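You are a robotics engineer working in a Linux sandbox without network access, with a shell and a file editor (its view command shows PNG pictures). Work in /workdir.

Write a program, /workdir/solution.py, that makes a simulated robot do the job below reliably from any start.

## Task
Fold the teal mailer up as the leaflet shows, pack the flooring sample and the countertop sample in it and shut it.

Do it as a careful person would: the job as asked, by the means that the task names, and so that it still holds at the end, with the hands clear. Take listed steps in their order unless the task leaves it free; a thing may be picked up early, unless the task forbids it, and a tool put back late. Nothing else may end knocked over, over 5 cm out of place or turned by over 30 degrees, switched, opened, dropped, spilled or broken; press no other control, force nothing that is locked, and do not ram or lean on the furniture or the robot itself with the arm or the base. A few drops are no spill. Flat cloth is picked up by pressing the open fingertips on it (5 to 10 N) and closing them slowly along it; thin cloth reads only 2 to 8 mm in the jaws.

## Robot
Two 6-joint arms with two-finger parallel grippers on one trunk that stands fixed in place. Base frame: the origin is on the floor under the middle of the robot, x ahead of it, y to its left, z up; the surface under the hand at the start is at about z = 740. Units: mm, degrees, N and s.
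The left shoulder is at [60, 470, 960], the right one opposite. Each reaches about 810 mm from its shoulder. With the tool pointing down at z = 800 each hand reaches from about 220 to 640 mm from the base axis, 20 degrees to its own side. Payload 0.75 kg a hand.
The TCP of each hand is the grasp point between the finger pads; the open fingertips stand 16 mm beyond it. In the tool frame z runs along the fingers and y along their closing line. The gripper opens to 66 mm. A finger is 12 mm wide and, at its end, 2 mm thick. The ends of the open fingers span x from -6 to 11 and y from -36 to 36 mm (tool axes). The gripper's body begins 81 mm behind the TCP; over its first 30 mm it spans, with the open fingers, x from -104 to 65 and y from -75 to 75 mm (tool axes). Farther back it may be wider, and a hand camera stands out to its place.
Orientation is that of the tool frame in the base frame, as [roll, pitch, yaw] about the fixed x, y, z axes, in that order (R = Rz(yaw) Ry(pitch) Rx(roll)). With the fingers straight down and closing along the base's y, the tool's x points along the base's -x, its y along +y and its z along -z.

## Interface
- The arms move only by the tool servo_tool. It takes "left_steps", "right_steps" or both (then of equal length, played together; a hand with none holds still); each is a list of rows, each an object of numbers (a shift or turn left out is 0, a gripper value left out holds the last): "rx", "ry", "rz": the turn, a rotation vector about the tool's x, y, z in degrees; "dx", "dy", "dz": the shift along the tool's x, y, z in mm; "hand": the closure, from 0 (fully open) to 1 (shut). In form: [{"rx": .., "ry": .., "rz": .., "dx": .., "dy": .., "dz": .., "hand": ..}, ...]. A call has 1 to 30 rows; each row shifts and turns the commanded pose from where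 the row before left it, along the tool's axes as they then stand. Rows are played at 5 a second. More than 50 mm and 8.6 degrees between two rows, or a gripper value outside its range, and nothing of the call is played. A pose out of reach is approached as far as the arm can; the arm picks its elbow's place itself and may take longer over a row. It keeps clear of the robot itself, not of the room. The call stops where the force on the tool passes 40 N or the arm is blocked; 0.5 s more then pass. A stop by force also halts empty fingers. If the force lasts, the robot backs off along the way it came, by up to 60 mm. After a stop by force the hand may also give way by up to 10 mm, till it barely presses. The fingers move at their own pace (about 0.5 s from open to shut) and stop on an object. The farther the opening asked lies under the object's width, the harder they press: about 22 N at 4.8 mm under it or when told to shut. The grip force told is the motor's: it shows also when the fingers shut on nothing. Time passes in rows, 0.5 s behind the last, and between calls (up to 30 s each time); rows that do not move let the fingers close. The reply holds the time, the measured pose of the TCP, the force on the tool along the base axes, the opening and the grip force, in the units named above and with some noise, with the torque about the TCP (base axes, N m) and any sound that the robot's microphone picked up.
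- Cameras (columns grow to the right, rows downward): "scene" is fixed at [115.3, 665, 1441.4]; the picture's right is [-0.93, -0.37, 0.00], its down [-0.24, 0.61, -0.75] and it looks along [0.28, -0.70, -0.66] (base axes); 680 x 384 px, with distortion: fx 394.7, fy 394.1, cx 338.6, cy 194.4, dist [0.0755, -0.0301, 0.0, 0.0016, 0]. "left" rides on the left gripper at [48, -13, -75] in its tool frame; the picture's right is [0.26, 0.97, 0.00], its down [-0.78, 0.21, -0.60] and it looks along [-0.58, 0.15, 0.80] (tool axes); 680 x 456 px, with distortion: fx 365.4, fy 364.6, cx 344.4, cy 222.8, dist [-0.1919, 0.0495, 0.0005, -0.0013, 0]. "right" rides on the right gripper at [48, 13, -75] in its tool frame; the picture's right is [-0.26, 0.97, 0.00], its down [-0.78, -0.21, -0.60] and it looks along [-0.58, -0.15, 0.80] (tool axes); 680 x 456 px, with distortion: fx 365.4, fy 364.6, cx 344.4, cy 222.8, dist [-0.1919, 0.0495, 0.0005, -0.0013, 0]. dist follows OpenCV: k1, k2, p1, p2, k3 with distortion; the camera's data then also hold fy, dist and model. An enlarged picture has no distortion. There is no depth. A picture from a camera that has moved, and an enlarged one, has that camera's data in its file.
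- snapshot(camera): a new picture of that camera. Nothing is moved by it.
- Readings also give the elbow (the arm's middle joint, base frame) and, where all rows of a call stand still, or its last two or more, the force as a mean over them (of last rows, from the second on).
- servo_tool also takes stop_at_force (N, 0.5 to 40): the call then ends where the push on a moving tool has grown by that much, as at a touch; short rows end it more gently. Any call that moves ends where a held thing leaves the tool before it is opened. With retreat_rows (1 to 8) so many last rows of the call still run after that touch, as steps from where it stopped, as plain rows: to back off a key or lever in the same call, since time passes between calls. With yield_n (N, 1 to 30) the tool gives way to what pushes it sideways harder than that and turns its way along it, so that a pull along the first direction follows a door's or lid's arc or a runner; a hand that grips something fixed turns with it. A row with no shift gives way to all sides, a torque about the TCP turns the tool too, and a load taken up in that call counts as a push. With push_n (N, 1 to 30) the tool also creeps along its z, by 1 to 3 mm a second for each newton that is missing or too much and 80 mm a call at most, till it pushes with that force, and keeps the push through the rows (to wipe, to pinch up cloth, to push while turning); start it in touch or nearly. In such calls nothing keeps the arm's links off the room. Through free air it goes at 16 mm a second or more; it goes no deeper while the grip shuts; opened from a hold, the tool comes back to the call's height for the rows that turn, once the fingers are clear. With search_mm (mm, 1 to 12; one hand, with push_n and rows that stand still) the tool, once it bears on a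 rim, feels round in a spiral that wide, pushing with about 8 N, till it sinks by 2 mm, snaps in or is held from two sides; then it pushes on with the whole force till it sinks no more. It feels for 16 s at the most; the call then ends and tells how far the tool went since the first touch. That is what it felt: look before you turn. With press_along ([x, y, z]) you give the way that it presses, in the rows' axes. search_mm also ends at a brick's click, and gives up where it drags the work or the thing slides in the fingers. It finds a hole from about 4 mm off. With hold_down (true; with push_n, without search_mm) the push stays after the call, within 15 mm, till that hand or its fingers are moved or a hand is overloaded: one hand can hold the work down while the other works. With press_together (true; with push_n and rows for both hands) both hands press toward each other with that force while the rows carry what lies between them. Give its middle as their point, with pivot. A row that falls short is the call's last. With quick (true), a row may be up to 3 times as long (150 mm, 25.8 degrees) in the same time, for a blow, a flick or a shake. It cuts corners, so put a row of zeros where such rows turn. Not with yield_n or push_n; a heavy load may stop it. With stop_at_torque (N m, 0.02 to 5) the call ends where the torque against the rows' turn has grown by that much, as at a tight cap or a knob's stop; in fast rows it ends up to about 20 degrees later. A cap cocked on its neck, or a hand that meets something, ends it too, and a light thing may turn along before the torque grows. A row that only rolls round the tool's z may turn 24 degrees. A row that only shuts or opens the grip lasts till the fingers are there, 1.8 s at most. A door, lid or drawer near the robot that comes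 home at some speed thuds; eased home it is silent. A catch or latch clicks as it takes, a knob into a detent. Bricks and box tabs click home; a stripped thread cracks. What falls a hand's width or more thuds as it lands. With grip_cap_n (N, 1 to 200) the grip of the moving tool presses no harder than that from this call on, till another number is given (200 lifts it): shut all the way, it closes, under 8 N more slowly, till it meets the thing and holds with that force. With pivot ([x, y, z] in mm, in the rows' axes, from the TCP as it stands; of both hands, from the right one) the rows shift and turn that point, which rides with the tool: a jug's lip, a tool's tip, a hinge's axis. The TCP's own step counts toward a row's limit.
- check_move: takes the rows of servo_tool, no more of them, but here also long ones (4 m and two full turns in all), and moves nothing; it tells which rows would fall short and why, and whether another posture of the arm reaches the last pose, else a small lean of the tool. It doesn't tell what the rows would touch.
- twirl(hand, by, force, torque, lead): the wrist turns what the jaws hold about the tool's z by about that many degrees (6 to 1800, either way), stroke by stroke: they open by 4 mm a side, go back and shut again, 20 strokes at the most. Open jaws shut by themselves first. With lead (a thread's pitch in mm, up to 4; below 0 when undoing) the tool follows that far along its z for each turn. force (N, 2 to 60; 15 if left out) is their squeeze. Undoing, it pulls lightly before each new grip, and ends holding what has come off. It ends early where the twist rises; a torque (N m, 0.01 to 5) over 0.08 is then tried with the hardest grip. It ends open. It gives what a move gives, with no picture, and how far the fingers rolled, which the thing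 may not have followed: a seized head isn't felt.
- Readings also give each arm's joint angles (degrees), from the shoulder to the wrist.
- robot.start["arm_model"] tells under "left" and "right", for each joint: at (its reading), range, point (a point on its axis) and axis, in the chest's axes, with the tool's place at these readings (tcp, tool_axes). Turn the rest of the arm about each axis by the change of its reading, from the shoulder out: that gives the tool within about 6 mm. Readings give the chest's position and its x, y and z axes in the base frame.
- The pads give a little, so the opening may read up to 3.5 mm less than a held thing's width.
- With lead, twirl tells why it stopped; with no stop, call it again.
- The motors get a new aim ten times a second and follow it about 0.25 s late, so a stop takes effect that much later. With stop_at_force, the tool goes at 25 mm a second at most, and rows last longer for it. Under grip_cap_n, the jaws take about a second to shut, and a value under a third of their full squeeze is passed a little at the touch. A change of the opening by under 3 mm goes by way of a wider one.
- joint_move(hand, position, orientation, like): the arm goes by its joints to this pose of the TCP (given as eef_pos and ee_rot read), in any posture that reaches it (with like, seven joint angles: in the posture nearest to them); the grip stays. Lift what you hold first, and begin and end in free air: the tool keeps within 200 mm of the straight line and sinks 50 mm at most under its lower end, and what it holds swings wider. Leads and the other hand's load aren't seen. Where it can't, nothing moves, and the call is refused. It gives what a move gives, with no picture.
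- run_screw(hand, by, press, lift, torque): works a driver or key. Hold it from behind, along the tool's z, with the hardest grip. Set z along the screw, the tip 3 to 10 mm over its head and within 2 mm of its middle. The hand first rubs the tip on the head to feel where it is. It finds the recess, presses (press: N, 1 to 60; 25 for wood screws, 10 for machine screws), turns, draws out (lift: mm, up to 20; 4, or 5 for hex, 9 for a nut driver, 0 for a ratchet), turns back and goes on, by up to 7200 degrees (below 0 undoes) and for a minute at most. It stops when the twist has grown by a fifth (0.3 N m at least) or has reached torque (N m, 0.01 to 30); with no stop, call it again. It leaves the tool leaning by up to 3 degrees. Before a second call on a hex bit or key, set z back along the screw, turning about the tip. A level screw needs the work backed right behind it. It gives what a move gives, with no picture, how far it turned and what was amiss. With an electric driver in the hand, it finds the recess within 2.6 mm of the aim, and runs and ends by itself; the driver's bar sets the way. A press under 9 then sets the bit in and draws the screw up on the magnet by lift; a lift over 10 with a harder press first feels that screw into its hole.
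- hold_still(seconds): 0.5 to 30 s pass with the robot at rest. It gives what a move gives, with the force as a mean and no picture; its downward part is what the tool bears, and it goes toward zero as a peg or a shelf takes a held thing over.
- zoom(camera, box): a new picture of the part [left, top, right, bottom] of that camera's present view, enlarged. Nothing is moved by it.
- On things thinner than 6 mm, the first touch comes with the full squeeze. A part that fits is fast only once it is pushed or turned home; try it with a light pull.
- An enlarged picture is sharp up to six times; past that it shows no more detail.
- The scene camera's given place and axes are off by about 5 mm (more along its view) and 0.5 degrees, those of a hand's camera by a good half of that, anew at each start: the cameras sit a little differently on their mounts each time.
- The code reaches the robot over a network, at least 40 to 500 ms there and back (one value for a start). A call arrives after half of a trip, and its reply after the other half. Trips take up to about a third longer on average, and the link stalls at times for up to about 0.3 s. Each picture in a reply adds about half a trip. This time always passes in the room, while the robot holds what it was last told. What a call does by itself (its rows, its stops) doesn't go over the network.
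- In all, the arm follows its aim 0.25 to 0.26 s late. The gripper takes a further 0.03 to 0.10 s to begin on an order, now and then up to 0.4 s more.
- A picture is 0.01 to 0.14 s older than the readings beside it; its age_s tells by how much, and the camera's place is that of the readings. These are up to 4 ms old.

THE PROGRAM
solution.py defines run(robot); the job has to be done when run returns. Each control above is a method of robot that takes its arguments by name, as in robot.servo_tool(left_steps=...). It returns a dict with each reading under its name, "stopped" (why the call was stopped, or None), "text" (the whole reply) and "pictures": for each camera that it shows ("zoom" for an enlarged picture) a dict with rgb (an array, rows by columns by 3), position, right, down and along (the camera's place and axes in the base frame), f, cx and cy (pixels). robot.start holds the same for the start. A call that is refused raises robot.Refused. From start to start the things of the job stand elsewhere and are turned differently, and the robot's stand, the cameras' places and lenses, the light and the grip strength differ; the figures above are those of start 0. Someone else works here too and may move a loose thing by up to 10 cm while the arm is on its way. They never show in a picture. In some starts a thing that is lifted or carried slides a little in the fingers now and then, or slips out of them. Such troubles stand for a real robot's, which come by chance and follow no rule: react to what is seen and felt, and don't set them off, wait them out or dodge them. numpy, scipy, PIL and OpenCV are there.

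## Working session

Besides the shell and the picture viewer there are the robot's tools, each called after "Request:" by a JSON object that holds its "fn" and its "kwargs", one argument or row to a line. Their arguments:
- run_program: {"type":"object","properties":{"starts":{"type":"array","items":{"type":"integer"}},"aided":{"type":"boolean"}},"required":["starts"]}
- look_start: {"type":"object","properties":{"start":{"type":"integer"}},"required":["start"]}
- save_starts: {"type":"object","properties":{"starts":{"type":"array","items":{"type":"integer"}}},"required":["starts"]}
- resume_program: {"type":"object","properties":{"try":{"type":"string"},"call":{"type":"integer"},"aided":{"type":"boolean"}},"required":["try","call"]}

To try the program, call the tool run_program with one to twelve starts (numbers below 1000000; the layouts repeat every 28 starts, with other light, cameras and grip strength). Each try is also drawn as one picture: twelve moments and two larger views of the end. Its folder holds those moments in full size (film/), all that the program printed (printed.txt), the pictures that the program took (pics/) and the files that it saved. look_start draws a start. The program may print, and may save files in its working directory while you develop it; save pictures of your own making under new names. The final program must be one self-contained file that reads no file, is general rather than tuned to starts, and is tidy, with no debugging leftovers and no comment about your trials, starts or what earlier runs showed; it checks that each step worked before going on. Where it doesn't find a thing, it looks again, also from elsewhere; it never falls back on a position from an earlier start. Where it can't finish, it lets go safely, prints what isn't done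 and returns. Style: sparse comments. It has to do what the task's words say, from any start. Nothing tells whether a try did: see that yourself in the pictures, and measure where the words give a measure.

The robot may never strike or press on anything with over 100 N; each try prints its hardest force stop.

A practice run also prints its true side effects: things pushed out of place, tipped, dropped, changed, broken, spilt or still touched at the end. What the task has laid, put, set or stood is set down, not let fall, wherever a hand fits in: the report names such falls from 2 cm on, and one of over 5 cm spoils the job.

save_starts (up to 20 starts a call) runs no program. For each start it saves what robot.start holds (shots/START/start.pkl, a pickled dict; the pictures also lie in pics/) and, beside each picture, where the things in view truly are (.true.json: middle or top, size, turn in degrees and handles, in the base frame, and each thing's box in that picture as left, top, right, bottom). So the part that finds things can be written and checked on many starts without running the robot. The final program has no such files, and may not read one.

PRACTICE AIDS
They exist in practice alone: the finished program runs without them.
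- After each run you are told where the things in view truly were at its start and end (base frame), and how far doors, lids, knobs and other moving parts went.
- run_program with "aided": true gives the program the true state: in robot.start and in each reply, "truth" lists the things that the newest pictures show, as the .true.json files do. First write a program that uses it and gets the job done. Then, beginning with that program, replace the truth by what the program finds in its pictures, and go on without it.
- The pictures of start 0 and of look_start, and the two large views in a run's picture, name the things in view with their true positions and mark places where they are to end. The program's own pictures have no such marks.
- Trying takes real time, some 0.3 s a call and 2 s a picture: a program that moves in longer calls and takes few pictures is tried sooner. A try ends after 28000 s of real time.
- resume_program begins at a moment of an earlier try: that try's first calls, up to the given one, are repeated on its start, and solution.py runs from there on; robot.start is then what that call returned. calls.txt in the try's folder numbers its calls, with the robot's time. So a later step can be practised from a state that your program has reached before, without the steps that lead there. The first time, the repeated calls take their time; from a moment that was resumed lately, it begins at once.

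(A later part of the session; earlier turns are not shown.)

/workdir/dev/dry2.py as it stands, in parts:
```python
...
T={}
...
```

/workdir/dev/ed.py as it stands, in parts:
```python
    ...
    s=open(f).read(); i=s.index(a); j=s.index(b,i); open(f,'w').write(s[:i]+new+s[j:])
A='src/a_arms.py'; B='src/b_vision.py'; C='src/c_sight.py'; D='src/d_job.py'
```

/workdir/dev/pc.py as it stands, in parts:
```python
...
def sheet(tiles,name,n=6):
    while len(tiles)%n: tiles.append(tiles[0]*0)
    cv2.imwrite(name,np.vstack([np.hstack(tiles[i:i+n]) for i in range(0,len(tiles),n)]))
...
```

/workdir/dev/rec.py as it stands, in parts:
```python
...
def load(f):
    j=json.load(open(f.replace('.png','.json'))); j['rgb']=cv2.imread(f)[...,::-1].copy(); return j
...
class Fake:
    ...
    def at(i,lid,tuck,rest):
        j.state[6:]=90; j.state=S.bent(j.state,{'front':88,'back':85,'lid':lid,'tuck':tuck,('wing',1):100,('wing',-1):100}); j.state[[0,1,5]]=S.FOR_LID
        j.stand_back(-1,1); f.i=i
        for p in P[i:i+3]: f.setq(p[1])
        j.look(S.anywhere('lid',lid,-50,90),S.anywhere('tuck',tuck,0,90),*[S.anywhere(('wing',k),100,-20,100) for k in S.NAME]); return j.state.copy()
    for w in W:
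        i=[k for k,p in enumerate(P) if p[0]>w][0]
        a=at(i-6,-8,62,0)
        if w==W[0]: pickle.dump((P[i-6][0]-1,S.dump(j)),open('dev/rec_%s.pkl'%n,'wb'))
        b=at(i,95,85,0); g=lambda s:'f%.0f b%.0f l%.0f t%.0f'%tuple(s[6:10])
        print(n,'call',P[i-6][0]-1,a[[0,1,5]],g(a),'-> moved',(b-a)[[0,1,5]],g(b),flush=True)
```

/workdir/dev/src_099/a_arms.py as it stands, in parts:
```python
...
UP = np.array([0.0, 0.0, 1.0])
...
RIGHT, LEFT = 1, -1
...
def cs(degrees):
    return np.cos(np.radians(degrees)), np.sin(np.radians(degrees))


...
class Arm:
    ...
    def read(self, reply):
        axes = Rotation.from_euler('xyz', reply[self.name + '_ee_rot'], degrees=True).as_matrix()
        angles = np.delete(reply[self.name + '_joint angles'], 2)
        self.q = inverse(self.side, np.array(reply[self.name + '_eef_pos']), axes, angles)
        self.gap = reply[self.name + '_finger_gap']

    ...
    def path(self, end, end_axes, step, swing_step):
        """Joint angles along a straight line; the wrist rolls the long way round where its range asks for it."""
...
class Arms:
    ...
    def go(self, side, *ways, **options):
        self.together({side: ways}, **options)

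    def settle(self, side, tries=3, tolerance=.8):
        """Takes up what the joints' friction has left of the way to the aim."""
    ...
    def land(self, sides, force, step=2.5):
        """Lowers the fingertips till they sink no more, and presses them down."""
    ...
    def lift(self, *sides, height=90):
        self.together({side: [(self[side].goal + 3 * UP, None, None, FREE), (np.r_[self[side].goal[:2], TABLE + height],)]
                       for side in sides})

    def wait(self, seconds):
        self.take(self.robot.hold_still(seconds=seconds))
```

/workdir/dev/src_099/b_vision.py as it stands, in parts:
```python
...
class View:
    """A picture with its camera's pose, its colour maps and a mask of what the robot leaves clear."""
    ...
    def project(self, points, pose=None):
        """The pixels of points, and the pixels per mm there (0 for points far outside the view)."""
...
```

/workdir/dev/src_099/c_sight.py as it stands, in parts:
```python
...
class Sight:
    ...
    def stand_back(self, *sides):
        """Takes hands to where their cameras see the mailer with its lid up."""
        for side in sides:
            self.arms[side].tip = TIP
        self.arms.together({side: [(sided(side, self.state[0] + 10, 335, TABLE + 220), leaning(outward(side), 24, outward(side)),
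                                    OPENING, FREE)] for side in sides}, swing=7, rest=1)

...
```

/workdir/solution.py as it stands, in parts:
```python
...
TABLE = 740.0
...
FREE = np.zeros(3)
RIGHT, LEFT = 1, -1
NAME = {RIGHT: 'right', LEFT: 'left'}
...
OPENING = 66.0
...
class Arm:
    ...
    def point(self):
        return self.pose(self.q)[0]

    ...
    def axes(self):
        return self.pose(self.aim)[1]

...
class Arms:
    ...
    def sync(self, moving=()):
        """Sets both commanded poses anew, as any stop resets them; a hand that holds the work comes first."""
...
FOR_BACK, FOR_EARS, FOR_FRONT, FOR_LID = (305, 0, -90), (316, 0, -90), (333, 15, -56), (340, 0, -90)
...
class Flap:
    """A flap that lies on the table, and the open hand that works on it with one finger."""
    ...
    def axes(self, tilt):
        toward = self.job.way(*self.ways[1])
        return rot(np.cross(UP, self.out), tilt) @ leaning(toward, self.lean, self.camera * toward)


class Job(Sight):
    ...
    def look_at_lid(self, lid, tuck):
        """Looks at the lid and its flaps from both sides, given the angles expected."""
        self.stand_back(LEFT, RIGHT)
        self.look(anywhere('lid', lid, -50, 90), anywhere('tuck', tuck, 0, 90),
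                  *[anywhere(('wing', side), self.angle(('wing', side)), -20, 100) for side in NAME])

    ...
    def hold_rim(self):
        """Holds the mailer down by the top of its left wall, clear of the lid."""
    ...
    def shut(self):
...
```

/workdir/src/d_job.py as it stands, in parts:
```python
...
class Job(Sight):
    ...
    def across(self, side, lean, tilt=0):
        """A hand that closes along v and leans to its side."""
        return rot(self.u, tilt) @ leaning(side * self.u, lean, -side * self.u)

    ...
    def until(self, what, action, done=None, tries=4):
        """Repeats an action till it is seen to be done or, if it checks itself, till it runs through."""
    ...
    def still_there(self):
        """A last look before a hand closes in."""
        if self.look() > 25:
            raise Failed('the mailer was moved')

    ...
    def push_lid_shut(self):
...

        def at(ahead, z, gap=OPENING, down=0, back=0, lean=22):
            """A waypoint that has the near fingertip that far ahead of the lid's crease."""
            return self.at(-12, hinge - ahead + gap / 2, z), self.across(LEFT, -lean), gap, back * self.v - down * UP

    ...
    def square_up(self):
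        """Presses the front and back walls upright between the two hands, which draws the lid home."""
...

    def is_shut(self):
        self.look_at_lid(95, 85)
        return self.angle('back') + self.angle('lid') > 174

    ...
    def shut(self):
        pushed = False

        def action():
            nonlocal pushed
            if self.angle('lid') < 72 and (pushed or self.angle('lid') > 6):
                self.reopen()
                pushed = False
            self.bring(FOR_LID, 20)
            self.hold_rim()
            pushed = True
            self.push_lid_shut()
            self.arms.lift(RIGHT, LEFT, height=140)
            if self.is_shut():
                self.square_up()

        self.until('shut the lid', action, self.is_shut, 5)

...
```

```bash
cd /workdir && sed -n '140,202p' src/c_sight.py; cat > dev/rec2.py <<'E'
import re
src=open('dev/rec.py').read()
src=src.replace("    for w in W:","""    V=[]; _v=S.View.__init__
    def vi(s,p,*a): _v(s,p,*a); s.rgb=p['rgb']; V.append(s)
    S.View.__init__=vi; T=[]
    def ortho(v,fn,a,b,marks):
        A,B=np.meshgrid(a,b); p=np.array([fn(0,0)+0*A[...,None]][0])+A[...,None]*(fn(1,0)-fn(0,0))+B[...,None]*(fn(0,1)-fn(0,0))
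        px=v.project(p)[0].astype(np.float32); o=cv2.remap(v.rgb[...,::-1].copy(),px[...,0],px[...,1],cv2.INTER_CUBIC); o=np.clip(255*(o/255.)**.6,0,255).astype(np.uint8)
        for m in marks: cv2.polylines(o,[np.int32([((x-a[0])/(a[1]-a[0]),(y-b[0])/(b[1]-b[0])) for x,y in m])],False,(0,0,255),1)
        return o
    R=lambda x,y0,y1:[(-x,y0),(x,y0),(x,y1),(-x,y1),(-x,y0)]
    def top():
        for v in V[-2:]: T.append(ortho(v,lambda a,b:j.at(a,b,36),np.arange(-75,75,.5),np.arange(75,-75,-.5),[R(42.5,-23,29),R(74,-55,55)]))
    def side():
        b,l,t=j.state[7:10]; H=np.array([56.6+65.2*S.cs(b)[0],1.5+65.2*S.cs(b)[1]]); E=H+109.2*np.array([-S.cs(b+l-90)[1],S.cs(b+l-90)[0]]); P_=E+58.5*np.array([-S.cs(b+l+t-90)[1],S.cs(b+l+t-90)[0]])
        for v in V[-2:]: T.append(ortho(v,lambda a,b_:j.at(v.side*80,a,b_),np.arange(-100,80,.6),np.arange(180,0,-.6),[[(56.6,0),H,E,P_]]))
    for w in W:""").replace("        if w==W[0]","        top()\n        if w==W[0]").replace("g=lambda","side(); g=lambda")
src+="    from pc import sheet; sheet(T,'dev/t%s.png'%n,4)\n"
exec(src)
E
(timeout 250 python3 dev/rec2.py 100 120 & timeout 250 python3 dev/rec2.py 100 122; wait); python3 -c "
import cv2,numpy as np; cv2.imwrite('dev/t.png',np.vstack([cv2.imread('dev/t%d.png'%n) for n in (120,122)]))"
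```

```text
                view.pose = view.corrected(self.calibration[view.side])
            if self.adjust([view.match(MAILER, self.state, 4) for view in views], (1, 1)) < 1.2:
                break
        else:
            raise Failed('the cameras could not be calibrated on the mailer')
        for side in NAME:
            arm, errors = self.arms[side], self.calibration[side]
            arm.offsets, arm.shift = errors[6:12], base_shift(side, errors[6:12], errors[12:])

    def fit(self, views, state, guesses):
        """Picks the best of each list of guesses at creases, then fits the mailer's outline."""
        spread = np.r_[8, 8, .7, 1.2, 1.2, 3, np.where(state[6:] == 90, 0, 4)]
        for _ in range(2 if guesses else 1):
            for options in guesses:
                states = [bent(state, option) for option in options]
                scores = np.array([sum(view.overlap(MAILER, s) for view in views) for s in states])
                scores[0] += 150
                state = states[scores.argmax()]
                spread = bent(spread, dict.fromkeys(options[0], 10))
            state[2:5] = TABLE, 0, 0
            fit = track(MAILER, views, state, spread)
            state = fit.state
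        return fit

    def look(self, *guesses):
        """Brings the mailer's state up to date; tells how far it lay from where it was thought to be."""
        for reach in (120, 240):
            views = [self.zoomed(MAILER, self.state) if reach < 200 else self.view(SCENE), self.view(LEFT), self.view(RIGHT)]
            fit = self.fit(views, self.state.copy(), guesses)
            if fit.share < .75:
                moved = search(MAILER, views, fit.state, grid(reach, reach, 8), range(-35, 36, 5), 9)
                fit = max(fit, self.fit(views, moved, guesses), key=lambda f: f.hits)
            if fit.hits * (fit.share - .45) > 6:
                shift, self.state = np.linalg.norm((fit.state - self.state)[[0, 1, 5]] * (1, 1, 2)), fit.state
                return shift
        raise Failed('the mailer was lost from sight')

    def fit_sample(self, shape, view, state, part):
        """The sample's state if the view shows that part of its outline near the given one, else None."""
        fit = track(shape, [view], state, np.array([10, 10, 1, 0, 0, 12]), (12, 9, 6, 4, 3))
        return fit.state if fit.share > .6 and fit.hits > part * len(shape.points) else None

    def peer(self, hand, point, height, gap=OPENING):
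        """A view down on a point of the table, between the fingers."""
        reach = (point + sided(hand, -50, -28) - shoulder(hand))[:2]
        x, y = shoulder(hand)[:2] + reach * min(1, 460 / np.linalg.norm(reach))
        self.arms.go(hand, ((np.clip(x, 225, 485), y, TABLE + height), leaning(AHEAD, 25, -AHEAD), gap), swing=7, rest=4)
        return self.view(hand)

    def find_sample(self, shape, side):
        """Looks for a sample on the table, on its own side first; gives its state."""
        for hand in (side, -side):
            middle, shifts = sided(hand, 390, 270, TABLE), grid(200, 248, 8)
            for ahead, out in ((400, 350), (480, 280), (330, 250), (380, 440)):
                views = [self.peer(hand, sided(hand, ahead, out), 240, gap) for gap in (0, OPENING)] + [self.view(SCENE)]
                guess = search(shape, views, np.r_[middle, 0, 0, 0], shifts, range(0, 180, 15), 6)
                view = self.peer(hand, guess[:3], 185)
                state = self.fit_sample(shape, view, search(shape, [view], guess, grid(40, 40, 4), range(0, 180, 10), 5), .85)
                if state is not None:
                    return state
                shifts = shifts[np.linalg.norm(middle + shifts - guess[:3], axis=1) > 25]
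            self.rest(hand)
        raise Failed(f'the {shape.name} was not found')
122 call 773 [341.9   0.5 -88.4] f89 b85 l-10 t64 -> moved [-7.6 -1.4 -6. ] f89 b91 l38 t74
122 call 900 [347.3   0.2 -93.8] f88 b83 l-2 t67 -> moved [-2.3 -1.7  1.1] f88 b84 l102 t85
120 call 733 [343.4   0.1 -92.2] f88 b84 l-8 t62 -> moved [-10.8  -0.4  -4.4] f88 b91 l45 t85
120 call 865 [338.2   2.6 -96. ] f89 b83 l1 t66 -> moved [-0.   0.  -0.2] f88 b85 l101 t85
```

View /workdir/dev/t.png

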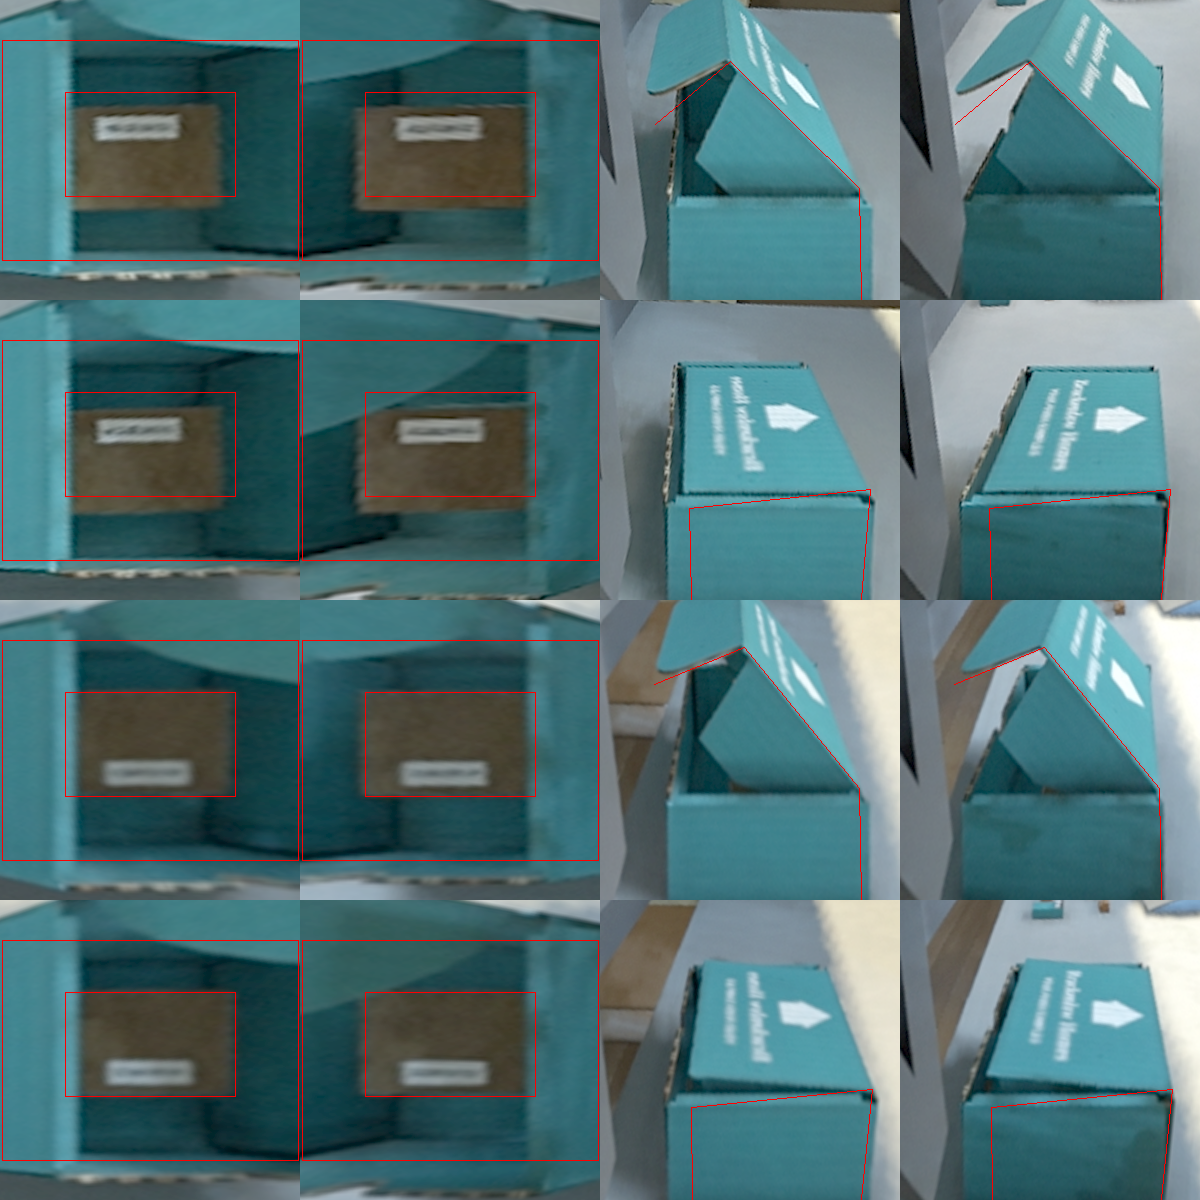

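```bash
cd /workdir && cp -r src dev/src_100 && sed -n '/def pry_side/,/def raise_back_wall/p' src/d_job.py && python3 - <<'E'
import sys; sys.path.insert(0,'dev')
f='src/d_job.py'; s=open(f).read()
old='''    def is_shut(self):
'''
new='''    def press_home(self):
        """Presses the lid down again, as its tuck flap grips best between upright walls."""
        self.arms.go(RIGHT, (self.at(0, -32, 120), self.across(RIGHT, 20)), rest=1)
        self.still_there()
        self.arms.go(RIGHT, (self.at(0, -32, 90), self.across(RIGHT, 20)), step=12)
        self.arms.go(RIGHT, (self.at(0, -32, 72), None, None, -4 * UP), step=3)
        self.arms.land([RIGHT], 9, 2)
        self.arms.wait(5)
        self.arms.lift(RIGHT, height=140)

    def is_shut(self):
'''
assert s.count(old)==1; s=s.replace(old,new)
old='''                self.square_up()
'''
assert s.count(old)==1; s=s.replace(old,old+'''                self.press_home()
''')
open(f,'w').write(s)
E
cat dev/mk.py dev/dry2.py
```

```text
    def pry_side(self, side):
        def action():
            self.bring(FOR_EARS, 24)
            self.pry(('inner', side), 0, 1, 9)
            self.rest(side)
            self.look()

        self.until(f'lift the {NAME[side]} side flap', action, tries=5)

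    # ------------------------------------------------------------ back and side walls

    def haul_back_wall(self):
        """Pinches the left back ear and swings the wall up by it till the ear meets the floor; keeps hold."""
        arm, start = self.arms[LEFT], max(0, self.angle('back'))
        arm.tip = TIP
        ear = lambda t: self.at(-87, HALF_DEPTH + 39 * (cs(t)[0] - cs(t)[1]), 1.5 + 39 * (cs(t)[0] + cs(t)[1]))
        axes = lambda t: self.along(min(t, 88) - 46)
        self.arms.go(LEFT, (ear(start) + 70 * UP, axes(max(35, start)), 30, FREE), (ear(start) + 25 * UP,), (ear(start), axes(start)))
        self.arms.settle(LEFT)
        self.arms.pinch(LEFT)
        off = arm.point - ear(start)
        self.arms.go(LEFT, *[(ear(t) + off, axes(t), 0, -UP * np.interp(t, (40, 80), (2, 10))) for t in np.linspace(start, 95, 13)[1:]],
                     step=2.5, swing=2)
        self.arms.calm(LEFT)

    def raise_back_wall(self):
"""mk.py [last step] | mk.py first last try [extra.py]: builds solution.py with the overlay"""
import sys,os,pickle
a=sys.argv[1:]; s=''.join(open('src/'+f).read() for f in sorted(os.listdir('src')) if f.endswith('.py'))
if a==['final']: open('solution.py','w').write(s); sys.exit()
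s+=open('dev/over.py').read()
if len(a)==1: s+='LAST=%s\n'%a[0]
if len(a)>2:
    l=[l for l in pickle.load(open('runs/%s/log.pkl'%a[2],'rb')) if l[0]=='step' and l[2]==int(a[0])][0]
    s+='FIRST=%s; LAST=%s; RESUME=%r\n'%(a[0],a[1],(l[4],l[5])); print('resume',a[2],'call',l[4])
    for f in a[3:]: s+=open(f).read()
open('solution.py','w').write(s)
"""python3 dev/dry2.py [start]: run solution.py on a kinematic fake; prints the least margins per step"""
import sys,pickle,numpy as np,builtins
sys.path.insert(0,'.'); import solution as S
from scipy.spatial.transform import Rotation as Rot
st=pickle.load(open('shots/%s/start.pkl'%(sys.argv[1:] or ['4'])[0],'rb'))
RANGE={s:np.delete(np.array(st['arm_model'][h]['range']),2,0) for s,h in S.NAME.items()}
def grid(x,y,z): return np.array([[a,b,c] for a in np.linspace(*x) for b in np.linspace(*y) for c in np.linspace(*z)])
BODY=np.r_[grid((-18,21,3),(-75,75,9),(-105,-72,3)),grid((-104,-38,4),(-25,25,3),(-140,-100,2)),grid((40,65,2),(-10,10,2),(-92,-68,2)),grid((-40,40,3),(-35,35,3),(-230,-111,5))]
FING=np.array([[x*t+5.5*(1-t),s*(33+30*t),16-68*t] for t in np.linspace(0,1,8) for x in(-25,31) for s in(1,-1)])
LIM=dict(reach=25,dq=5,lim=12,q5=15,low=35,plate=20,hands=35,row=0,far=20)
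class Fake:
    class Refused(Exception): pass
    def __init__(s): s.start=dict(st); s.cmd=None; s.m={}; s.t=0; s.t0=0; s.cap=False
    def note(s,k,v):
        if v<s.m.get(k,(1e9,))[0]: s.m[k]=(v,'%s:%d'%([('top',0)]+[w for w in spy.where() if w[1]>LINE and w[0] not in('call','<lambda>','servo_tool')])[-1])
    def attach(s):
        if s.cmd is None: A=spy.job.arms; s.cmd={k:A[k].command[:2] for k in S.NAME}; s.q={k:A[k].q.copy() for k in S.NAME}; s.g={k:0 for k in S.NAME}
    def reply(s):
        if spy.job is None: return dict(pictures=st['pictures'])
        s.attach(); r=dict(heard='click',t=s.t,stopped=None,text='t:',pictures={**st['pictures'],'zoom':st['pictures']['scene']})
        for k,h in S.NAME.items():
            p,R=S.forward(k,s.q[k]); r[h+'_eef_pos']=p; r[h+'_ee_rot']=Rot.from_matrix(R).as_euler('xyz',degrees=True); r[h+'_joint angles']=np.insert(s.q[k],2,0); r[h+'_contact_force']=np.zeros(3); r[h+'_finger_gap']=66*(1-s.g[k]) if s.g[k]<1 else 60. if s.cap else 49. if any(w[0] in('pack','make_room') for w in spy.where()) else 6.
        return r
    def servo_tool(s,left_steps=None,right_steps=None,**kw):
        s.attach(); s.cap=kw.get('grip_cap_n',1 if s.cap else 200)<20; W={k:w for k,w in ((-1,left_steps),(1,right_steps)) if w}; s.t+=.7
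        for i in range(len(next(iter(W.values())))):
            s.t+=.2
            for k,w in W.items():
                h=S.NAME[k][0]; r=w[i]; p,R=s.cmd[k]; d=np.array([r[x] for x in ('dx','dy','dz')]); t=np.array([r[x] for x in ('rx','ry','rz')])
                s.note('row',min(50-np.linalg.norm(d),(8.6-np.linalg.norm(t))*5))
                p=p+R@d; R=R@S.turn(t); s.cmd[k]=(p,R); s.g[k]=r['hand']; a=spy.job.arms[k]
                s.note(h+'reach',603-np.linalg.norm(p-R[:,2]*199.8-S.shoulder(k)))
                q=S.inverse(k,p,R,s.q[k]); s.note(h+'dq',25-np.abs(q-s.q[k]).max()); lim=np.minimum(q-RANGE[k][:,0],RANGE[k][:,1]-q); s.note(h+'lim%d'%(lim.argmin()+1),lim.min()); s.note(h+'q5',abs(q[4]))
                g=S.gravity(q); q=q+S.SAG*g-a.slack*(S.FRICTION+.1*abs(g))-a.load; P,Q=a.pose(q)
                H=809 if k<0 and any(w[0]=='hold_rim' for w in spy.where()) else 740
                if P[2]<H: q=a.joints(P+[0,0,H-P[2]],Q,q)
                s.q[k]=q
            B={}
            for k in S.NAME:
                h=S.NAME[k][0]; p,R=S.forward(k,s.q[k]); B[k]=p+BODY@R.T; s.note(h+'far',610-(B[k][:,0]-.25*(B[k][:,2]-740)).max())
                s.note(h+'low',B[k][:,2].min()-740); p,R=s.cmd[k]; K=p+np.r_[BODY,FING]@R.T; s.note(h+"plate",np.maximum(K[:,0]-175,K[:,2]-830).min())
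            s.note('hands',np.linalg.norm(B[1][:,None]-B[-1],axis=2).min())
        return s.reply()
    def joint_move(s,**k): return s.reply()
    def hold_still(s,seconds): s.t+=seconds; return s.reply()
    def zoom(s,**k): return s.reply()
    snapshot=zoom
    def failed(s,why): builtins.print('   Failed:',why,spy.where()[-4:])
    def report(s,name):
        builtins.print(name,'..%d %.0fs'%(spy.n,s.t-s.t0),' '.join('%s=%.0f@%s'%(k,*v) for k,v in s.m.items() if v[0]<[x for j,x in LIM.items() if j in k][0])); s.m={}; s.t0=s.t

import json,glob
T={}
for p in glob.glob('shots/%s/pics/*.true.json'%(sys.argv[1:] or ['4'])[0]):
    t=json.load(open(p)); T.update({x['name']:x for x in (t if isinstance(t,list) else t.get('things',t))})
LINE=S.Sight.__init__.__code__.co_firstlineno
def look(s,*guesses):
    for g in guesses: s.state=S.bent(s.state,g[0])
    return 0
def calibrate(s):
    m=T['teal mailer']; s.state[[0,1,5]]=*m['centre'][:2],m['yaw']; s.rest(-1,1); s.tour()
S.Sight.outline=lambda s,v:S.Fit(s.state,0,0,0); S.Sight.look=look; S.Sight.calibrate=calibrate; S.Sight.view=lambda s,c:getattr(s,'scene',None) or S.View(st['pictures']['scene'],s.arms,0,np.zeros(6)); S.Sight.zoomed=lambda *a:None
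S.search=lambda shape,*a:np.r_[T[shape.name]['centre'][:2],740,0,0,T[shape.name]['yaw']]
S.Sight.fit_sample=lambda s,shape,v,state,*a,**k:state
f=Fake(); spy=S.Spy(f); S.DRY=f; S.run(spy)
```

```bash
cd /workdir && cat > dev/x_shut2.py <<'E'
def _trial(s):
    for h in NAME: s.arms[h].opening=OPENING
    s.arms.sync()
    if SHIFT is None:
        keep=s.state.copy(); s.state[[0,1,5]]=FOR_EARS
        for h in NAME:
            flap=Flap(s,('inner',h),0,1); arm=s.arms[h]; arm.tip=flap.outer_tip
            s.arms.go(h,(flap.at(70,70),flap.axes(6),OPENING,FREE),swing=7,rest=1); s.arms.go(h,(flap.at(70,5),flap.axes(6))); s.arms.land([h],12)
            d=arm.point[2]-TABLE; print('shift',h,round(-d,1)); arm.shift=arm.shift-d*UP; s.arms.lift(h,height=120)
        s.state=keep
    else:
        for h in NAME: s.arms[h].shift=s.arms[h].shift+UP*SHIFT[h]
    s.look_at_lid(-8,62)
    _push=s.push_lid_shut; _go=s.arms.go; count=[0]
    def go(side,*ways,**k):
        if len(ways)>5 or k.get('step',30)>3: return _go(side,*ways,**k)
        for w in ways: _go(side,w,**k)
    def push():
        dv,dz=ERR[min(count[0],len(ERR)-1)]; count[0]+=1; d=dv*s.v+dz*UP; arm=s.arms[RIGHT]
        arm.shift=arm.shift-d
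        if SPLIT: s.arms.go=go
        try: _push()
        finally:
            arm.shift=arm.shift+d
            if SPLIT: del s.arms.go
    s.push_lid_shut=push
    if FULL: s.shut()
    else:
        s.hold_rim(); push(); s.arms.lift(RIGHT,LEFT,height=140); s.arms.wait(1)
    A={n[12:]:t['now'] for n,t in s.robot.T.items() if 'now' in t}; print({k:round(v) for k,v in A.items() if k in('lid','tuck flap','back wall','front wall')})
Job.steps=lambda s:[('shut',lambda:_trial(s))]
E
cat > dev/mks2.py <<'E'
"""mks2.py START 'SHIFT=..;ERR=[(dv,dz)];SPLIT=1;FULL=1' [extra]"""
import sys,os,pickle
s=''.join(open('src/'+f).read() for f in sorted(os.listdir('src')) if f.endswith('.py'))+open('dev/over.py').read()
r=pickle.load(open('dev/rec_%s.pkl'%sys.argv[1],'rb')); print('call',r[0])
s+='RESUME=%r\n%s\n'%(r,sys.argv[2])+open('dev/x_shut2.py').read()
for f in sys.argv[3:]: s+=open(f).read()
open('solution.py','w').write(s)
E
python3 dev/mk.py && python3 dev/dry2.py 122 | tail -4
python3 dev/mks2.py 122 'SHIFT=None;ERR=[(0,0)];SPLIT=1;FULL=1' && python3 dev/dry2.py 122 | tail -5
```

```text
right wing ..446 42s 
left wing ..458 42s 
shutting the lid ..515 112s hands=19@press_home:1672
real 10 t 1142
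call 773
shift -1 -0.0
{}
shut ..851 139s rreach=24@go:1831 hands=12@press_home:1669
CRASH AttributeError("Can't get local object '_trial.<locals>.push'") [('dump', 1785)]
real 1 t 139
Traceback (most recent call last):
  File "/workdir/dev/dry2.py", line 65, in <module>
    f=Fake(); spy=S.Spy(f); S.DRY=f; S.run(spy)
                                     ~~~~~^^^^^
  File "/workdir/solution.py", line 1804, in run
    LOG.append(('step',spy.n,k+1,'end',spy.moved,dump(j)))
                                                 ~~~~^^^
  File "/workdir/solution.py", line 1785, in dump
    return base64.b85encode(zlib.compress(pickle.dumps(({k:v for k,v in vars(j).items() if k not in('robot','arms','scene')},{h:dict(vars(a),command=tuple(a.command)) for h,a in j.arms.arm.items()},sc))))
                                          ~~~~~~~~~~~~^^^^^^^^^^^^^^^^^^^^^^^^^^^^^^^^^^^^^^^^^^^^^^^^^^^^^^^^^^^^^^^^^^^^^^^^^^^^^^^^^^^^^^^^^^^^^^^^^^^^^^^^^^^^^^^^^^^^^^^^^^^^^^^^^^^^^^^^^^^^^^^^^^^^
AttributeError: Can't get local object '_trial.<locals>.push'
```

```bash
cd /workdir && python3 - <<'E'
f='src/d_job.py'; s=open(f).read()
old='''        self.arms.go(RIGHT, (self.at(0, -32, 120), self.across(RIGHT, 20)), rest=1)
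'''
assert s.count(old)==1; s=s.replace(old,'''        self.stand_back(LEFT)
'''+old)
open(f,'w').write(s)
f='dev/x_shut2.py'; s=open(f).read()
s=s.replace("    A={n[12:]","    del s.push_lid_shut\n    A={n[12:]"); open(f,'w').write(s)
E
python3 dev/mks2.py 122 'SHIFT=None;ERR=[(0,0)];SPLIT=1;FULL=1' && python3 dev/dry2.py 122 | tail -5
```

```text
call 773
shift 1 -0.0
shift -1 -0.0
{}
shut ..852 145s rreach=24@go:1832
real 1 t 145
```

Request:
{"fn": "resume_program", "kwargs": {
  "try": "100_start122",
  "call": 773,
  "aided": true
}}

```text
start 122: the program ran to its end; ended at 1440 s after 103 calls; force stops 0; side effects: none; picture: runs/102_start122/film.png
truly, at the start (base frame, mm): teal mailer middle [366.0, -87.0, 741.0], turned -110.0 degrees; flooring sample middle [309.0, -405.0, 748.0], turned 111.0 degrees; teal mailer inside top [370.0, -89.0, 743.0], turned -110.0 degrees; countertop sample middle [348.0, 295.0, 748.0], turned 149.0 degrees; teal mailer right back ear middle [410.0, -225.0, 741.0], turned to 0.0 degrees (shut 90.0, open 0.0); teal mailer right lid wing middle [497.0, -246.0, 741.0], turned to 0.0 degrees (shut 90.0, open 0.0); teal mailer right wall top middle [312.0, -240.0, 741.0], turned to 0.0 degrees (shut 90.0, open 0.0); teal mailer right outer wall middle [324.0, -206.0, 741.0], turned to -0.0 degrees (shut 90.0, open 0.0); teal mailer right inner wall middle [300.0, -273.0, 741.0], turned to 0.0 degrees (shut 90.0, open 0.0); teal mailer back wall middle [450.0, -117.0, 741.0], turned to -0.0 degrees (shut 90.0, open 0.0); teal mailer lid middle [532.0, -146.0, 741.0], turned to -0.0 degrees (shut 90.0, open 0.0); teal mailer right front ear middle [245.0, -167.0, 741.0], turned to -0.0 degrees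 (shut 90.0, open 0.0); teal mailer tuck flap middle [611.0, -174.0, 741.0], turned to -0.0 degrees (shut 90.0, open 0.0); teal mailer left front ear middle [322.0, 50.0, 741.0], turned to -0.0 degrees (shut 90.0, open 0.0); teal mailer front wall middle [283.0, -58.0, 741.0], turned to 0.0 degrees (shut 90.0, open 0.0); teal mailer left outer wall middle [408.0, 31.0, 741.0], turned to -0.0 degrees (shut 90.0, open 0.0)
truly, at the end (base frame, mm): teal mailer middle [340.0, -14.0, 741.0], turned -100.0 degrees; model bed middle [310.0, 415.0, 753.0], turned -90.0 degrees; model steps middle [395.0, 435.0, 748.0], turned -90.0 degrees; model sofa middle [305.0, 490.0, 752.0], turned -90.0 degrees; teal mailer right wall top middle [325.0, -102.0, 806.0], turned to 91.3 degrees (shut 90.0, open 0.0); model porch middle [385.0, 525.0, 758.0], turned -90.0 degrees; teal mailer right outer wall middle [324.0, -106.0, 774.0], turned to 89.6 degrees (shut 90.0, open 0.0); model roof middle [525.0, 475.0, 763.0], turned -88.0 degrees; teal mailer left wall top middle [355.0, 75.0, 806.0], turned to 92.1 degrees (shut 90.0, open 0.0); teal mailer right inner wall middle [325.0, -99.0, 774.0], turned to 88.1 degrees (shut 90.0, open 0.0); teal mailer right lid wing middle [328.0, -92.0, 780.0], turned to 95.4 degrees (shut 90.0, open 0.0); teal mailer left outer wall middle [356.0, 79.0, 774.0], turned to 89.6 degrees (shut 90.0, open 0.0); teal mailer left inner wall middle [355.0, 72.0, 774.0], turned to 87.3 degrees (shut 90.0, open 0.0); model kitchen counter middle [305.0, 580.0, 756.0], turned -90.0 degrees; teal mailer left lid wing middle [355.0, 65.0, 780.0], turned to 95.4 degrees (shut 90.0, open 0.0); model bathtub middle [385.0, 600.0, 749.0], turned -90.0 degrees
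truly, parts that move: teal mailer right back ear turns from 90 (shut) to 0 (open) degrees: 0 at the start, 0 to 172 on the way, 89.5 at the end; teal mailer right lid wing turns from 90 (shut) to 0 (open) degrees: 0 at the start, 0 to 166.9 on the way, 95.4 at the end; teal mailer right wall top turns from 90 (shut) to 0 (open) degrees: 0 at the start, -0.3 to 98.1 on the way, 91.3 at the end; teal mailer right outer wall turns from 90 (shut) to 0 (open) degrees: -0 at the start, -0.2 to 90.7 on the way, 89.6 at the end; teal mailer right inner wall turns from 90 (shut) to 0 (open) degrees: 0 at the start, -0.1 to 109.1 on the way, 88.1 at the end; teal mailer back wall turns from 90 (shut) to 0 (open) degrees: -0 at the start, -0.3 to 92.4 on the way, 91.1 at the end; teal mailer lid turns from 90 (shut) to 0 (open) degrees: -0 at the start, -61.4 to 91.3 on the way, 91.3 at the end; teal mailer right front ear turns from 90 (shut) to 0 (open) degrees: -0 at the start, -56.4 to 172 on the way, 89.5 at the end
shift 1 1.0
shift -1 0.6
{}
real 322 t 1440
```

```bash
cd /workdir; python3 dev/lg.py 102_start122 m 800 9999 | cut -c1-170 | sed -E 's/_trial>//' | tail -72
```

```text
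== 102_start122
800 l>shut>hold_rim>settle L(-89,-6,76 e-1,-1,-0 F-3,-6,3 g0.0) M342,-1,741/-89/0 f=88 b=85 l=-10 t=64 Rfe=90 Rbe=90 Ro=90 Rr=92 Ri=88 Rw=96 Lfe=90 Lbe=90 Lo=90 Lr=92 Li=
801 ial>shut>hold_rim>land L(-89,-5,75 e-1,0,1 F-4,-6,3 g0.0) M342,-1,741/-89/0   
802 ial>shut>hold_rim>land L(-89,-4,75 e-1,1,3 F-3,-5,4 g0.0) M342,-1,741/-89/0   
803 ial>shut>hold_rim>land L(-97,-10,57 e-8,-6,-17 F0,1,3 g0.0) M342,-1,741/-89/0   
804 ial>shut>hold_rim>calm L(-98,-12,56 e-9,-8,-19 F-2,-2,-2 g0.0) M342,-1,741/-89/0   
   804 !! the finger missed the wall shut>hold_rim>calm
805 >shut>withdraw>release L(-126,-7,105 e1,-3,-2 F6,7,-5 g25.2) M343,-9,741/-89/0   
806 ial>shut>withdraw>lift L(-127,-5,128 e0,-1,-2 F1,-0,-6 g25.2) M343,-9,741/-89/0   
807 ial>shut>withdraw>rest R(257,-28,174 e-2,0,4 F3,-5,-1 g64.8) L(-259,-15,170 e1,1,0 F-0,1,-5 g63.4) M343,-9,741/-89/0   
811 look_at_lid>stand_back R(327,2,223 e-1,0,3 F-2,3,-2 g64.8) L(-342,20,218 e-0,2,-2 F1,2,-5 g63.4) M343,-9,741/-89/0   
815 shut>hold_rim L(-131,-5,110 e-1,-0,-0 F-4,-4,3 g0.0) M343,-9,741/-89/0   
819 shut>hold_rim L(-91,-4,74 e-3,1,-2 F-5,-5,3 g0.0) M343,-9,741/-89/0   
820 l>shut>hold_rim>settle L(-87,-6,76 e1,-1,-0 F-0,-1,-5 g0.0) M343,-9,741/-89/0   
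821 l>shut>hold_rim>settle L(-87,-4,77 e1,1,1 F6,6,-5 g0.0) M343,-9,741/-89/0   
822 l>shut>hold_rim>settle L(-88,-4,76 e-0,1,0 F5,5,-6 g0.0) M343,-9,741/-89/0   
823 ial>shut>hold_rim>land L(-89,-5,75 e-1,-0,1 F-2,-2,3 g0.0) M343,-9,741/-89/0   
824 ial>shut>hold_rim>land L(-88,-6,73 e-0,-1,1 F-0,-1,4 g0.0) M343,-9,741/-89/0   
825 ial>shut>hold_rim>land L(-89,-6,70 e-1,-1,-0 F-1,-2,4 g0.0) M343,-9,741/-89/0   
826 ial>shut>hold_rim>land L(-88,-6,70 e-0,-1,2 F-2,-3,4 g0.0) M343,-9,741/-89/0   
827 ial>shut>hold_rim>land L(-89,-6,69 e-0,-1,-1 F1,2,20 g0.0) M343,-9,741/-89/0   
828 ial>shut>hold_rim>calm L(-89,-6,69 e-0,-1,-1 F2,3,13 g0.0) M343,-9,741/-89/0   
829 hut>push>push_lid_shut R(-11,115,200 e1,-2,6 F-8,9,2 g64.8) M343,-9,741/-89/0   
830 hut>push>push_lid_shut R(-12,-0,149 e-0,1,2 F-10,8,1 g64.7) M343,-9,741/-89/0 l=37 t=77  
831 h>push_lid_shut>settle R(-12,-2,145 e0,-1,-2 F1,-1,3 g64.7) M343,-9,741/-89/0 t=81  
832 h>push_lid_shut>settle R(-12,-2,148 e0,-1,1 F-0,1,-3 g64.7) M343,-9,741/-89/0 l=35  
833 hut>push>push_lid_shut R(-12,-3,128 e0,3,-1 F-0,1,6 g51.8) M343,-9,741/-89/0 l=39 t=104  
834 hut>push>push_lid_shut R(-11,-2,115 e1,4,-1 F0,-1,6 g43.6) M343,-9,741/-89/0 b=86 l=45 t=123  
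835 h>push_lid_shut>settle R(-10,-5,116 e2,2,-0 F-9,7,0 g46.3) M343,-9,741/-89/0 b=88 l=42 t=119  
836 h>push_lid_shut>settle R(-13,-7,115 e-1,-0,-1 F10,-5,4 g44.7) M343,-9,741/-89/0 l=44  
837 hut>push>push_lid_shut R(-12,-8,102 e-0,1,-1 F-2,2,8 g51.0) M343,-9,741/-89/0 b=90 l=49 t=124  
838 hut>push>push_lid_shut R(-12,-8,89 e-0,-0,-2 F-1,-2,9 g61.0) M343,-9,741/-89/0 b=91 l=56 t=125  
839 hut>push>push_lid_shut R(-13,-9,86 e-1,0,2 F1,1,16 g64.4) M343,-9,741/-89/0 l=59 t=122  
840 hut>push>push_lid_shut R(-13,-10,84 e-1,5,4 F-9,10,8 g66.1) M343,-9,741/-89/0 l=62 t=120  
841 hut>push>push_lid_shut R(-12,-15,84 e-0,9,7 F-9,13,4 g66.1) M339,-9,741/-91/0 t=118  
842 hut>push>push_lid_shut R(-12,-34,79 e0,3,4 F-5,7,1 g64.3) M335,-10,741/-93/0 l=77 t=100  
843 ush>push_lid_shut>land R(-11,-36,74 e1,1,1 F-2,4,5 g64.1) M335,-10,741/-93/0 l=83 t=95  
844 ush>push_lid_shut>land R(-11,-39,67 e1,-2,-4 F3,-1,4 g64.1) M335,-10,741/-93/0 l=91 t=88  
845 ush>push_lid_shut>land R(-11,-39,67 e1,-2,-2 F4,0,7 g64.1) M335,-10,741/-93/0   
846 ush>push_lid_shut>land R(-11,-39,66 e-0,0,-1 F-5,6,15 g64.0) M335,-10,741/-93/0   
847 ush>push_lid_shut>wait M334,-10,741/-93/0   
848 shut>lift R(-14,-42,142 e-3,-3,2 F0,-0,-5 g64.1) L(-88,-7,139 e1,-1,-1 F0,-0,-5 g0.0) M334,-10,741/-93/0   
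849 look_at_lid>stand_back R(328,6,222 e0,3,2 F-1,0,-5 g64.1) L(-343,19,219 e-1,1,-1 F0,0,-5 g65.7) M334,-10,741/-93/0   
853 shut>square_up R(35,74,120 e-0,-1,-0 F8,-6,0 g0.1) L(-35,-74,117 e-0,1,-3 F-7,-4,1 g0.0) M334,-10,741/-93/0   
857 shut>square_up R(35,73,56 e-0,-2,-1 F-2,2,4 g0.1) L(-34,-76,55 e1,-1,-2 F2,1,3 g0.0) M334,-10,741/-93/0   
858 shut>square_up R(41,61,56 e6,1,-1 F1,14,-3 g0.1) L(-37,-55,58 e-2,5,1 F-14,-14,8 g0.0) M340,-13,741/-100/0   
859 shut>square_up R(42,61,56 e7,1,-1 F3,14,-3 g0.1) L(-36,-55,58 e-1,5,1 F-14,-13,7 g0.0) M340,-13,741/-100/0   
860 shut>square_up R(36,76,122 e1,1,2 F-0,-1,-5 g0.1) L(-36,-75,118 e-1,0,-2 F-1,1,-6 g0.0) M340,-14,741/-100/0   
861 >press_home>stand_back L(-343,-2,218 e-1,2,-2 F1,1,-6 g66.1) M340,-14,741/-100/0   
862 shut>press_home R(-1,-32,119 e-1,-0,-1 F-10,5,-2 g0.1) M340,-14,741/-100/0   
866 shut>press_home R(-1,-32,88 e-1,-0,-2 F-2,1,2 g0.1) M340,-14,741/-100/0   
867 shut>press_home R(4,-34,67 e4,-2,-5 F-2,0,5 g0.1) M340,-14,741/-100/0   
868 l>shut>press_home>land R(3,-34,66 e3,-2,-4 F3,-1,6 g0.1) M340,-13,741/-100/0   
869 l>shut>press_home>land R(3,-34,66 e3,-2,-2 F4,-1,9 g0.1) M340,-13,741/-100/0   
870 l>shut>press_home>land R(3,-34,66 e-0,0,-0 F-3,3,15 g0.1) M340,-13,741/-100/0   
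871 l>shut>press_home>wait M340,-13,741/-100/0 Rw=95 Lw=95  
872 l>shut>press_home>lift R(3,-36,140 e-0,-2,0 F1,0,-5 g0.1) M340,-14,741/-100/0   
873 look_at_lid>stand_back R(318,54,221 e-0,-2,1 F-0,-0,-5 g64.1) L(-346,-38,219 e-1,2,-1 F1,-6,-1 g66.1) M340,-14,741/-100/0   
876 t1440 M340,-14,741/-100/0  -> [1 end]
```

```bash
cd /workdir && python3 - <<'E'
f='src/d_job.py'; s=open(f).read()
a=s.index("        def at(ahead, z, gap=OPENING, down=0, back=0, lean=22):"); b=s.index("        self.arms.land([RIGHT], 9, 2)\n        self.arms.wait(8)")
s=s[:a]+'''        def at(ahead, z, gap=OPENING, tilt=0, down=0, back=0, lean=22):
            """A waypoint that has the near fingertip that far ahead of the lid's crease and that high."""
            dv, dz = gap / 2 * np.array(cs(tilt))
            return self.at(-12, hinge - ahead + dv, z + dz), self.across(LEFT, -lean, tilt), gap, back * self.v - down * UP

        def arc(t, radius):
            return at(radius * cs(t)[1], 66.5 + radius * cs(t)[0], lean=np.interp(t, (0, 40), (31, 22)))

        self.arms.go(RIGHT, at(43, 230, lean=31), at(-7, 222, lean=31), arc(-10, 140), arc(-10, 130))
        self.arms.go(RIGHT, *[arc(t, 125) for t in range(0, 51, 10)], step=5)
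        self.arms.settle(RIGHT, 2)
        self.arms.go(RIGHT, at(94, 129, 57, 0, 2, 2), at(91.5, 117, 52, 2, 3, 3), step=2.5)
        self.arms.settle(RIGHT, 2, 1.5)
        # The flap stays bent till its tip is below the front wall's top; the tilt keeps the lid from wedging in the jaws.
        self.arms.go(RIGHT, at(96, 101, 52, 6, 4, 3), at(99, 87.5, 52, 14, 5, 3), at(103.5, 77.5, 52, 19, 5, 2), step=1.5)
        self.arms.go(RIGHT, at(114, 77, 62, 14, 5), at(123, 76, tilt=7, down=5), at(132, 75, down=5), step=2)
'''+s[b:]
s=s.replace("self.until('shut the lid', action, self.is_shut, 5)","self.until('shut the lid', action, self.is_shut, 6)")
open(f,'w').write(s)
f='dev/x_shut2.py'; s=open(f).read()
s=s.replace("    s.look_at_lid(-8,62)\n","").replace("        s.hold_rim(); push()","        s.until('hold',s.hold_rim); push()"); open(f,'w').write(s)
E
python3 dev/mks2.py 122 'SHIFT={1:1.0,-1:.6};ERR=[(4,-3)];SPLIT=1;FULL=0' && python3 dev/dry2.py 122 | tail -3
```

```text
call 773
{}
shut ..811 61s rreach=22@go:1832
real 1 t 61
```

Request:
{"fn": "resume_program", "kwargs": {
  "try": "100_start122",
  "call": 773,
  "aided": true
}}

```text
start 122: the program ran to its end; ended at 1339 s after 35 calls; force stops 0; side effects: none; picture: runs/103_start122/film.png
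truly, at the start (base frame, mm): teal mailer middle [366.0, -87.0, 741.0], turned -110.0 degrees; flooring sample middle [309.0, -405.0, 748.0], turned 111.0 degrees; teal mailer inside top [370.0, -89.0, 743.0], turned -110.0 degrees; countertop sample middle [348.0, 295.0, 748.0], turned 149.0 degrees; teal mailer right back ear middle [410.0, -225.0, 741.0], turned to 0.0 degrees (shut 90.0, open 0.0); teal mailer right lid wing middle [497.0, -246.0, 741.0], turned to 0.0 degrees (shut 90.0, open 0.0); teal mailer right wall top middle [312.0, -240.0, 741.0], turned to 0.0 degrees (shut 90.0, open 0.0); teal mailer right outer wall middle [324.0, -206.0, 741.0], turned to -0.0 degrees (shut 90.0, open 0.0); teal mailer right inner wall middle [300.0, -273.0, 741.0], turned to 0.0 degrees (shut 90.0, open 0.0); teal mailer back wall middle [450.0, -117.0, 741.0], turned to -0.0 degrees (shut 90.0, open 0.0); teal mailer lid middle [532.0, -146.0, 741.0], turned to -0.0 degrees (shut 90.0, open 0.0); teal mailer right front ear middle [245.0, -167.0, 741.0], turned to -0.0 degrees (shut 90.0, open 0.0); teal mailer tuck flap middle [611.0, -174.0, 741.0], turned to -0.0 degrees (shut 90.0, open 0.0); teal mailer left front ear middle [322.0, 50.0, 741.0], turned to -0.0 degrees (shut 90.0, open 0.0); teal mailer front wall middle [283.0, -58.0, 741.0], turned to 0.0 degrees (shut 90.0, open 0.0); teal mailer left outer wall middle [408.0, 31.0, 741.0], turned to -0.0 degrees (shut 90.0, open 0.0)
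truly, at the end (base frame, mm): teal mailer middle [339.0, -2.0, 741.0], turned -91.0 degrees; flooring sample middle [344.0, -9.0, 751.0], turned 89.0 degrees; teal mailer inside top [343.0, -2.0, 743.0], turned -91.0 degrees; countertop sample middle [344.0, 1.0, 767.0], turned -91.0 degrees; teal mailer tuck flap middle [296.0, -1.0, 874.0], turned to 77.7 degrees (shut 90.0, open 0.0); teal mailer lid middle [358.0, -3.0, 848.0], turned to 40.6 degrees (shut 90.0, open 0.0); teal mailer left lid wing middle [342.0, 78.0, 832.0], turned to 95.4 degrees (shut 90.0, open 0.0); teal mailer left wall top middle [341.0, 88.0, 806.0], turned to 92.6 degrees (shut 90.0, open 0.0); teal mailer right lid wing middle [338.0, -82.0, 832.0], turned to 95.5 degrees (shut 90.0, open 0.0); teal mailer left outer wall middle [341.0, 91.0, 774.0], turned to 89.6 degrees (shut 90.0, open 0.0); teal mailer left inner wall middle [341.0, 84.0, 774.0], turned to 86.8 degrees (shut 90.0, open 0.0); teal mailer front wall middle [282.0, -1.0, 774.0], turned to 88.4 degrees (shut 90.0, open 0.0); teal mailer right wall top middle [337.0, -92.0, 806.0], turned to 91.3 degrees (shut 90.0, open 0.0); teal mailer back wall middle [395.0, -3.0, 774.0], turned to 91.1 degrees (shut 90.0, open 0.0); teal mailer right inner wall middle [337.0, -88.0, 774.0], turned to 88.0 degrees (shut 90.0, open 0.0); teal mailer right outer wall middle [337.0, -96.0, 774.0], turned to 89.6 degrees (shut 90.0, open 0.0)
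truly, parts that move: teal mailer right back ear turns from 90 (shut) to 0 (open) degrees: 0 at the start, 0 to 89.6 on the way, 89.6 at the end; teal mailer right lid wing turns from 90 (shut) to 0 (open) degrees: 0 at the start, 0 to 96.4 on the way, 95.5 at the end; teal mailer right wall top turns from 90 (shut) to 0 (open) degrees: 0 at the start, 0 to 91.5 on the way, 91.3 at the end; teal mailer right outer wall turns from 90 (shut) to 0 (open) degrees: -0 at the start, -0 to 89.6 on the way, 89.6 at the end; teal mailer right inner wall turns from 90 (shut) to 0 (open) degrees: 0 at the start, 0 to 88 on the way, 88 at the end; teal mailer back wall turns from 90 (shut) to 0 (open) degrees: -0 at the start, -0 to 91.2 on the way, 91.1 at the end; teal mailer lid turns from 90 (shut) to 0 (open) degrees: -0 at the start, -9.8 to 69.1 on the way, 40.6 at the end; teal mailer right front ear turns from 90 (shut) to 0 (open) degrees: -0 at the start, -0 to 89.5 on the way, 89.5 at the end
{'tuck flap': 78, 'lid': 41, 'front wall': 88, 'back wall': 91}
real 152 t 1339
```

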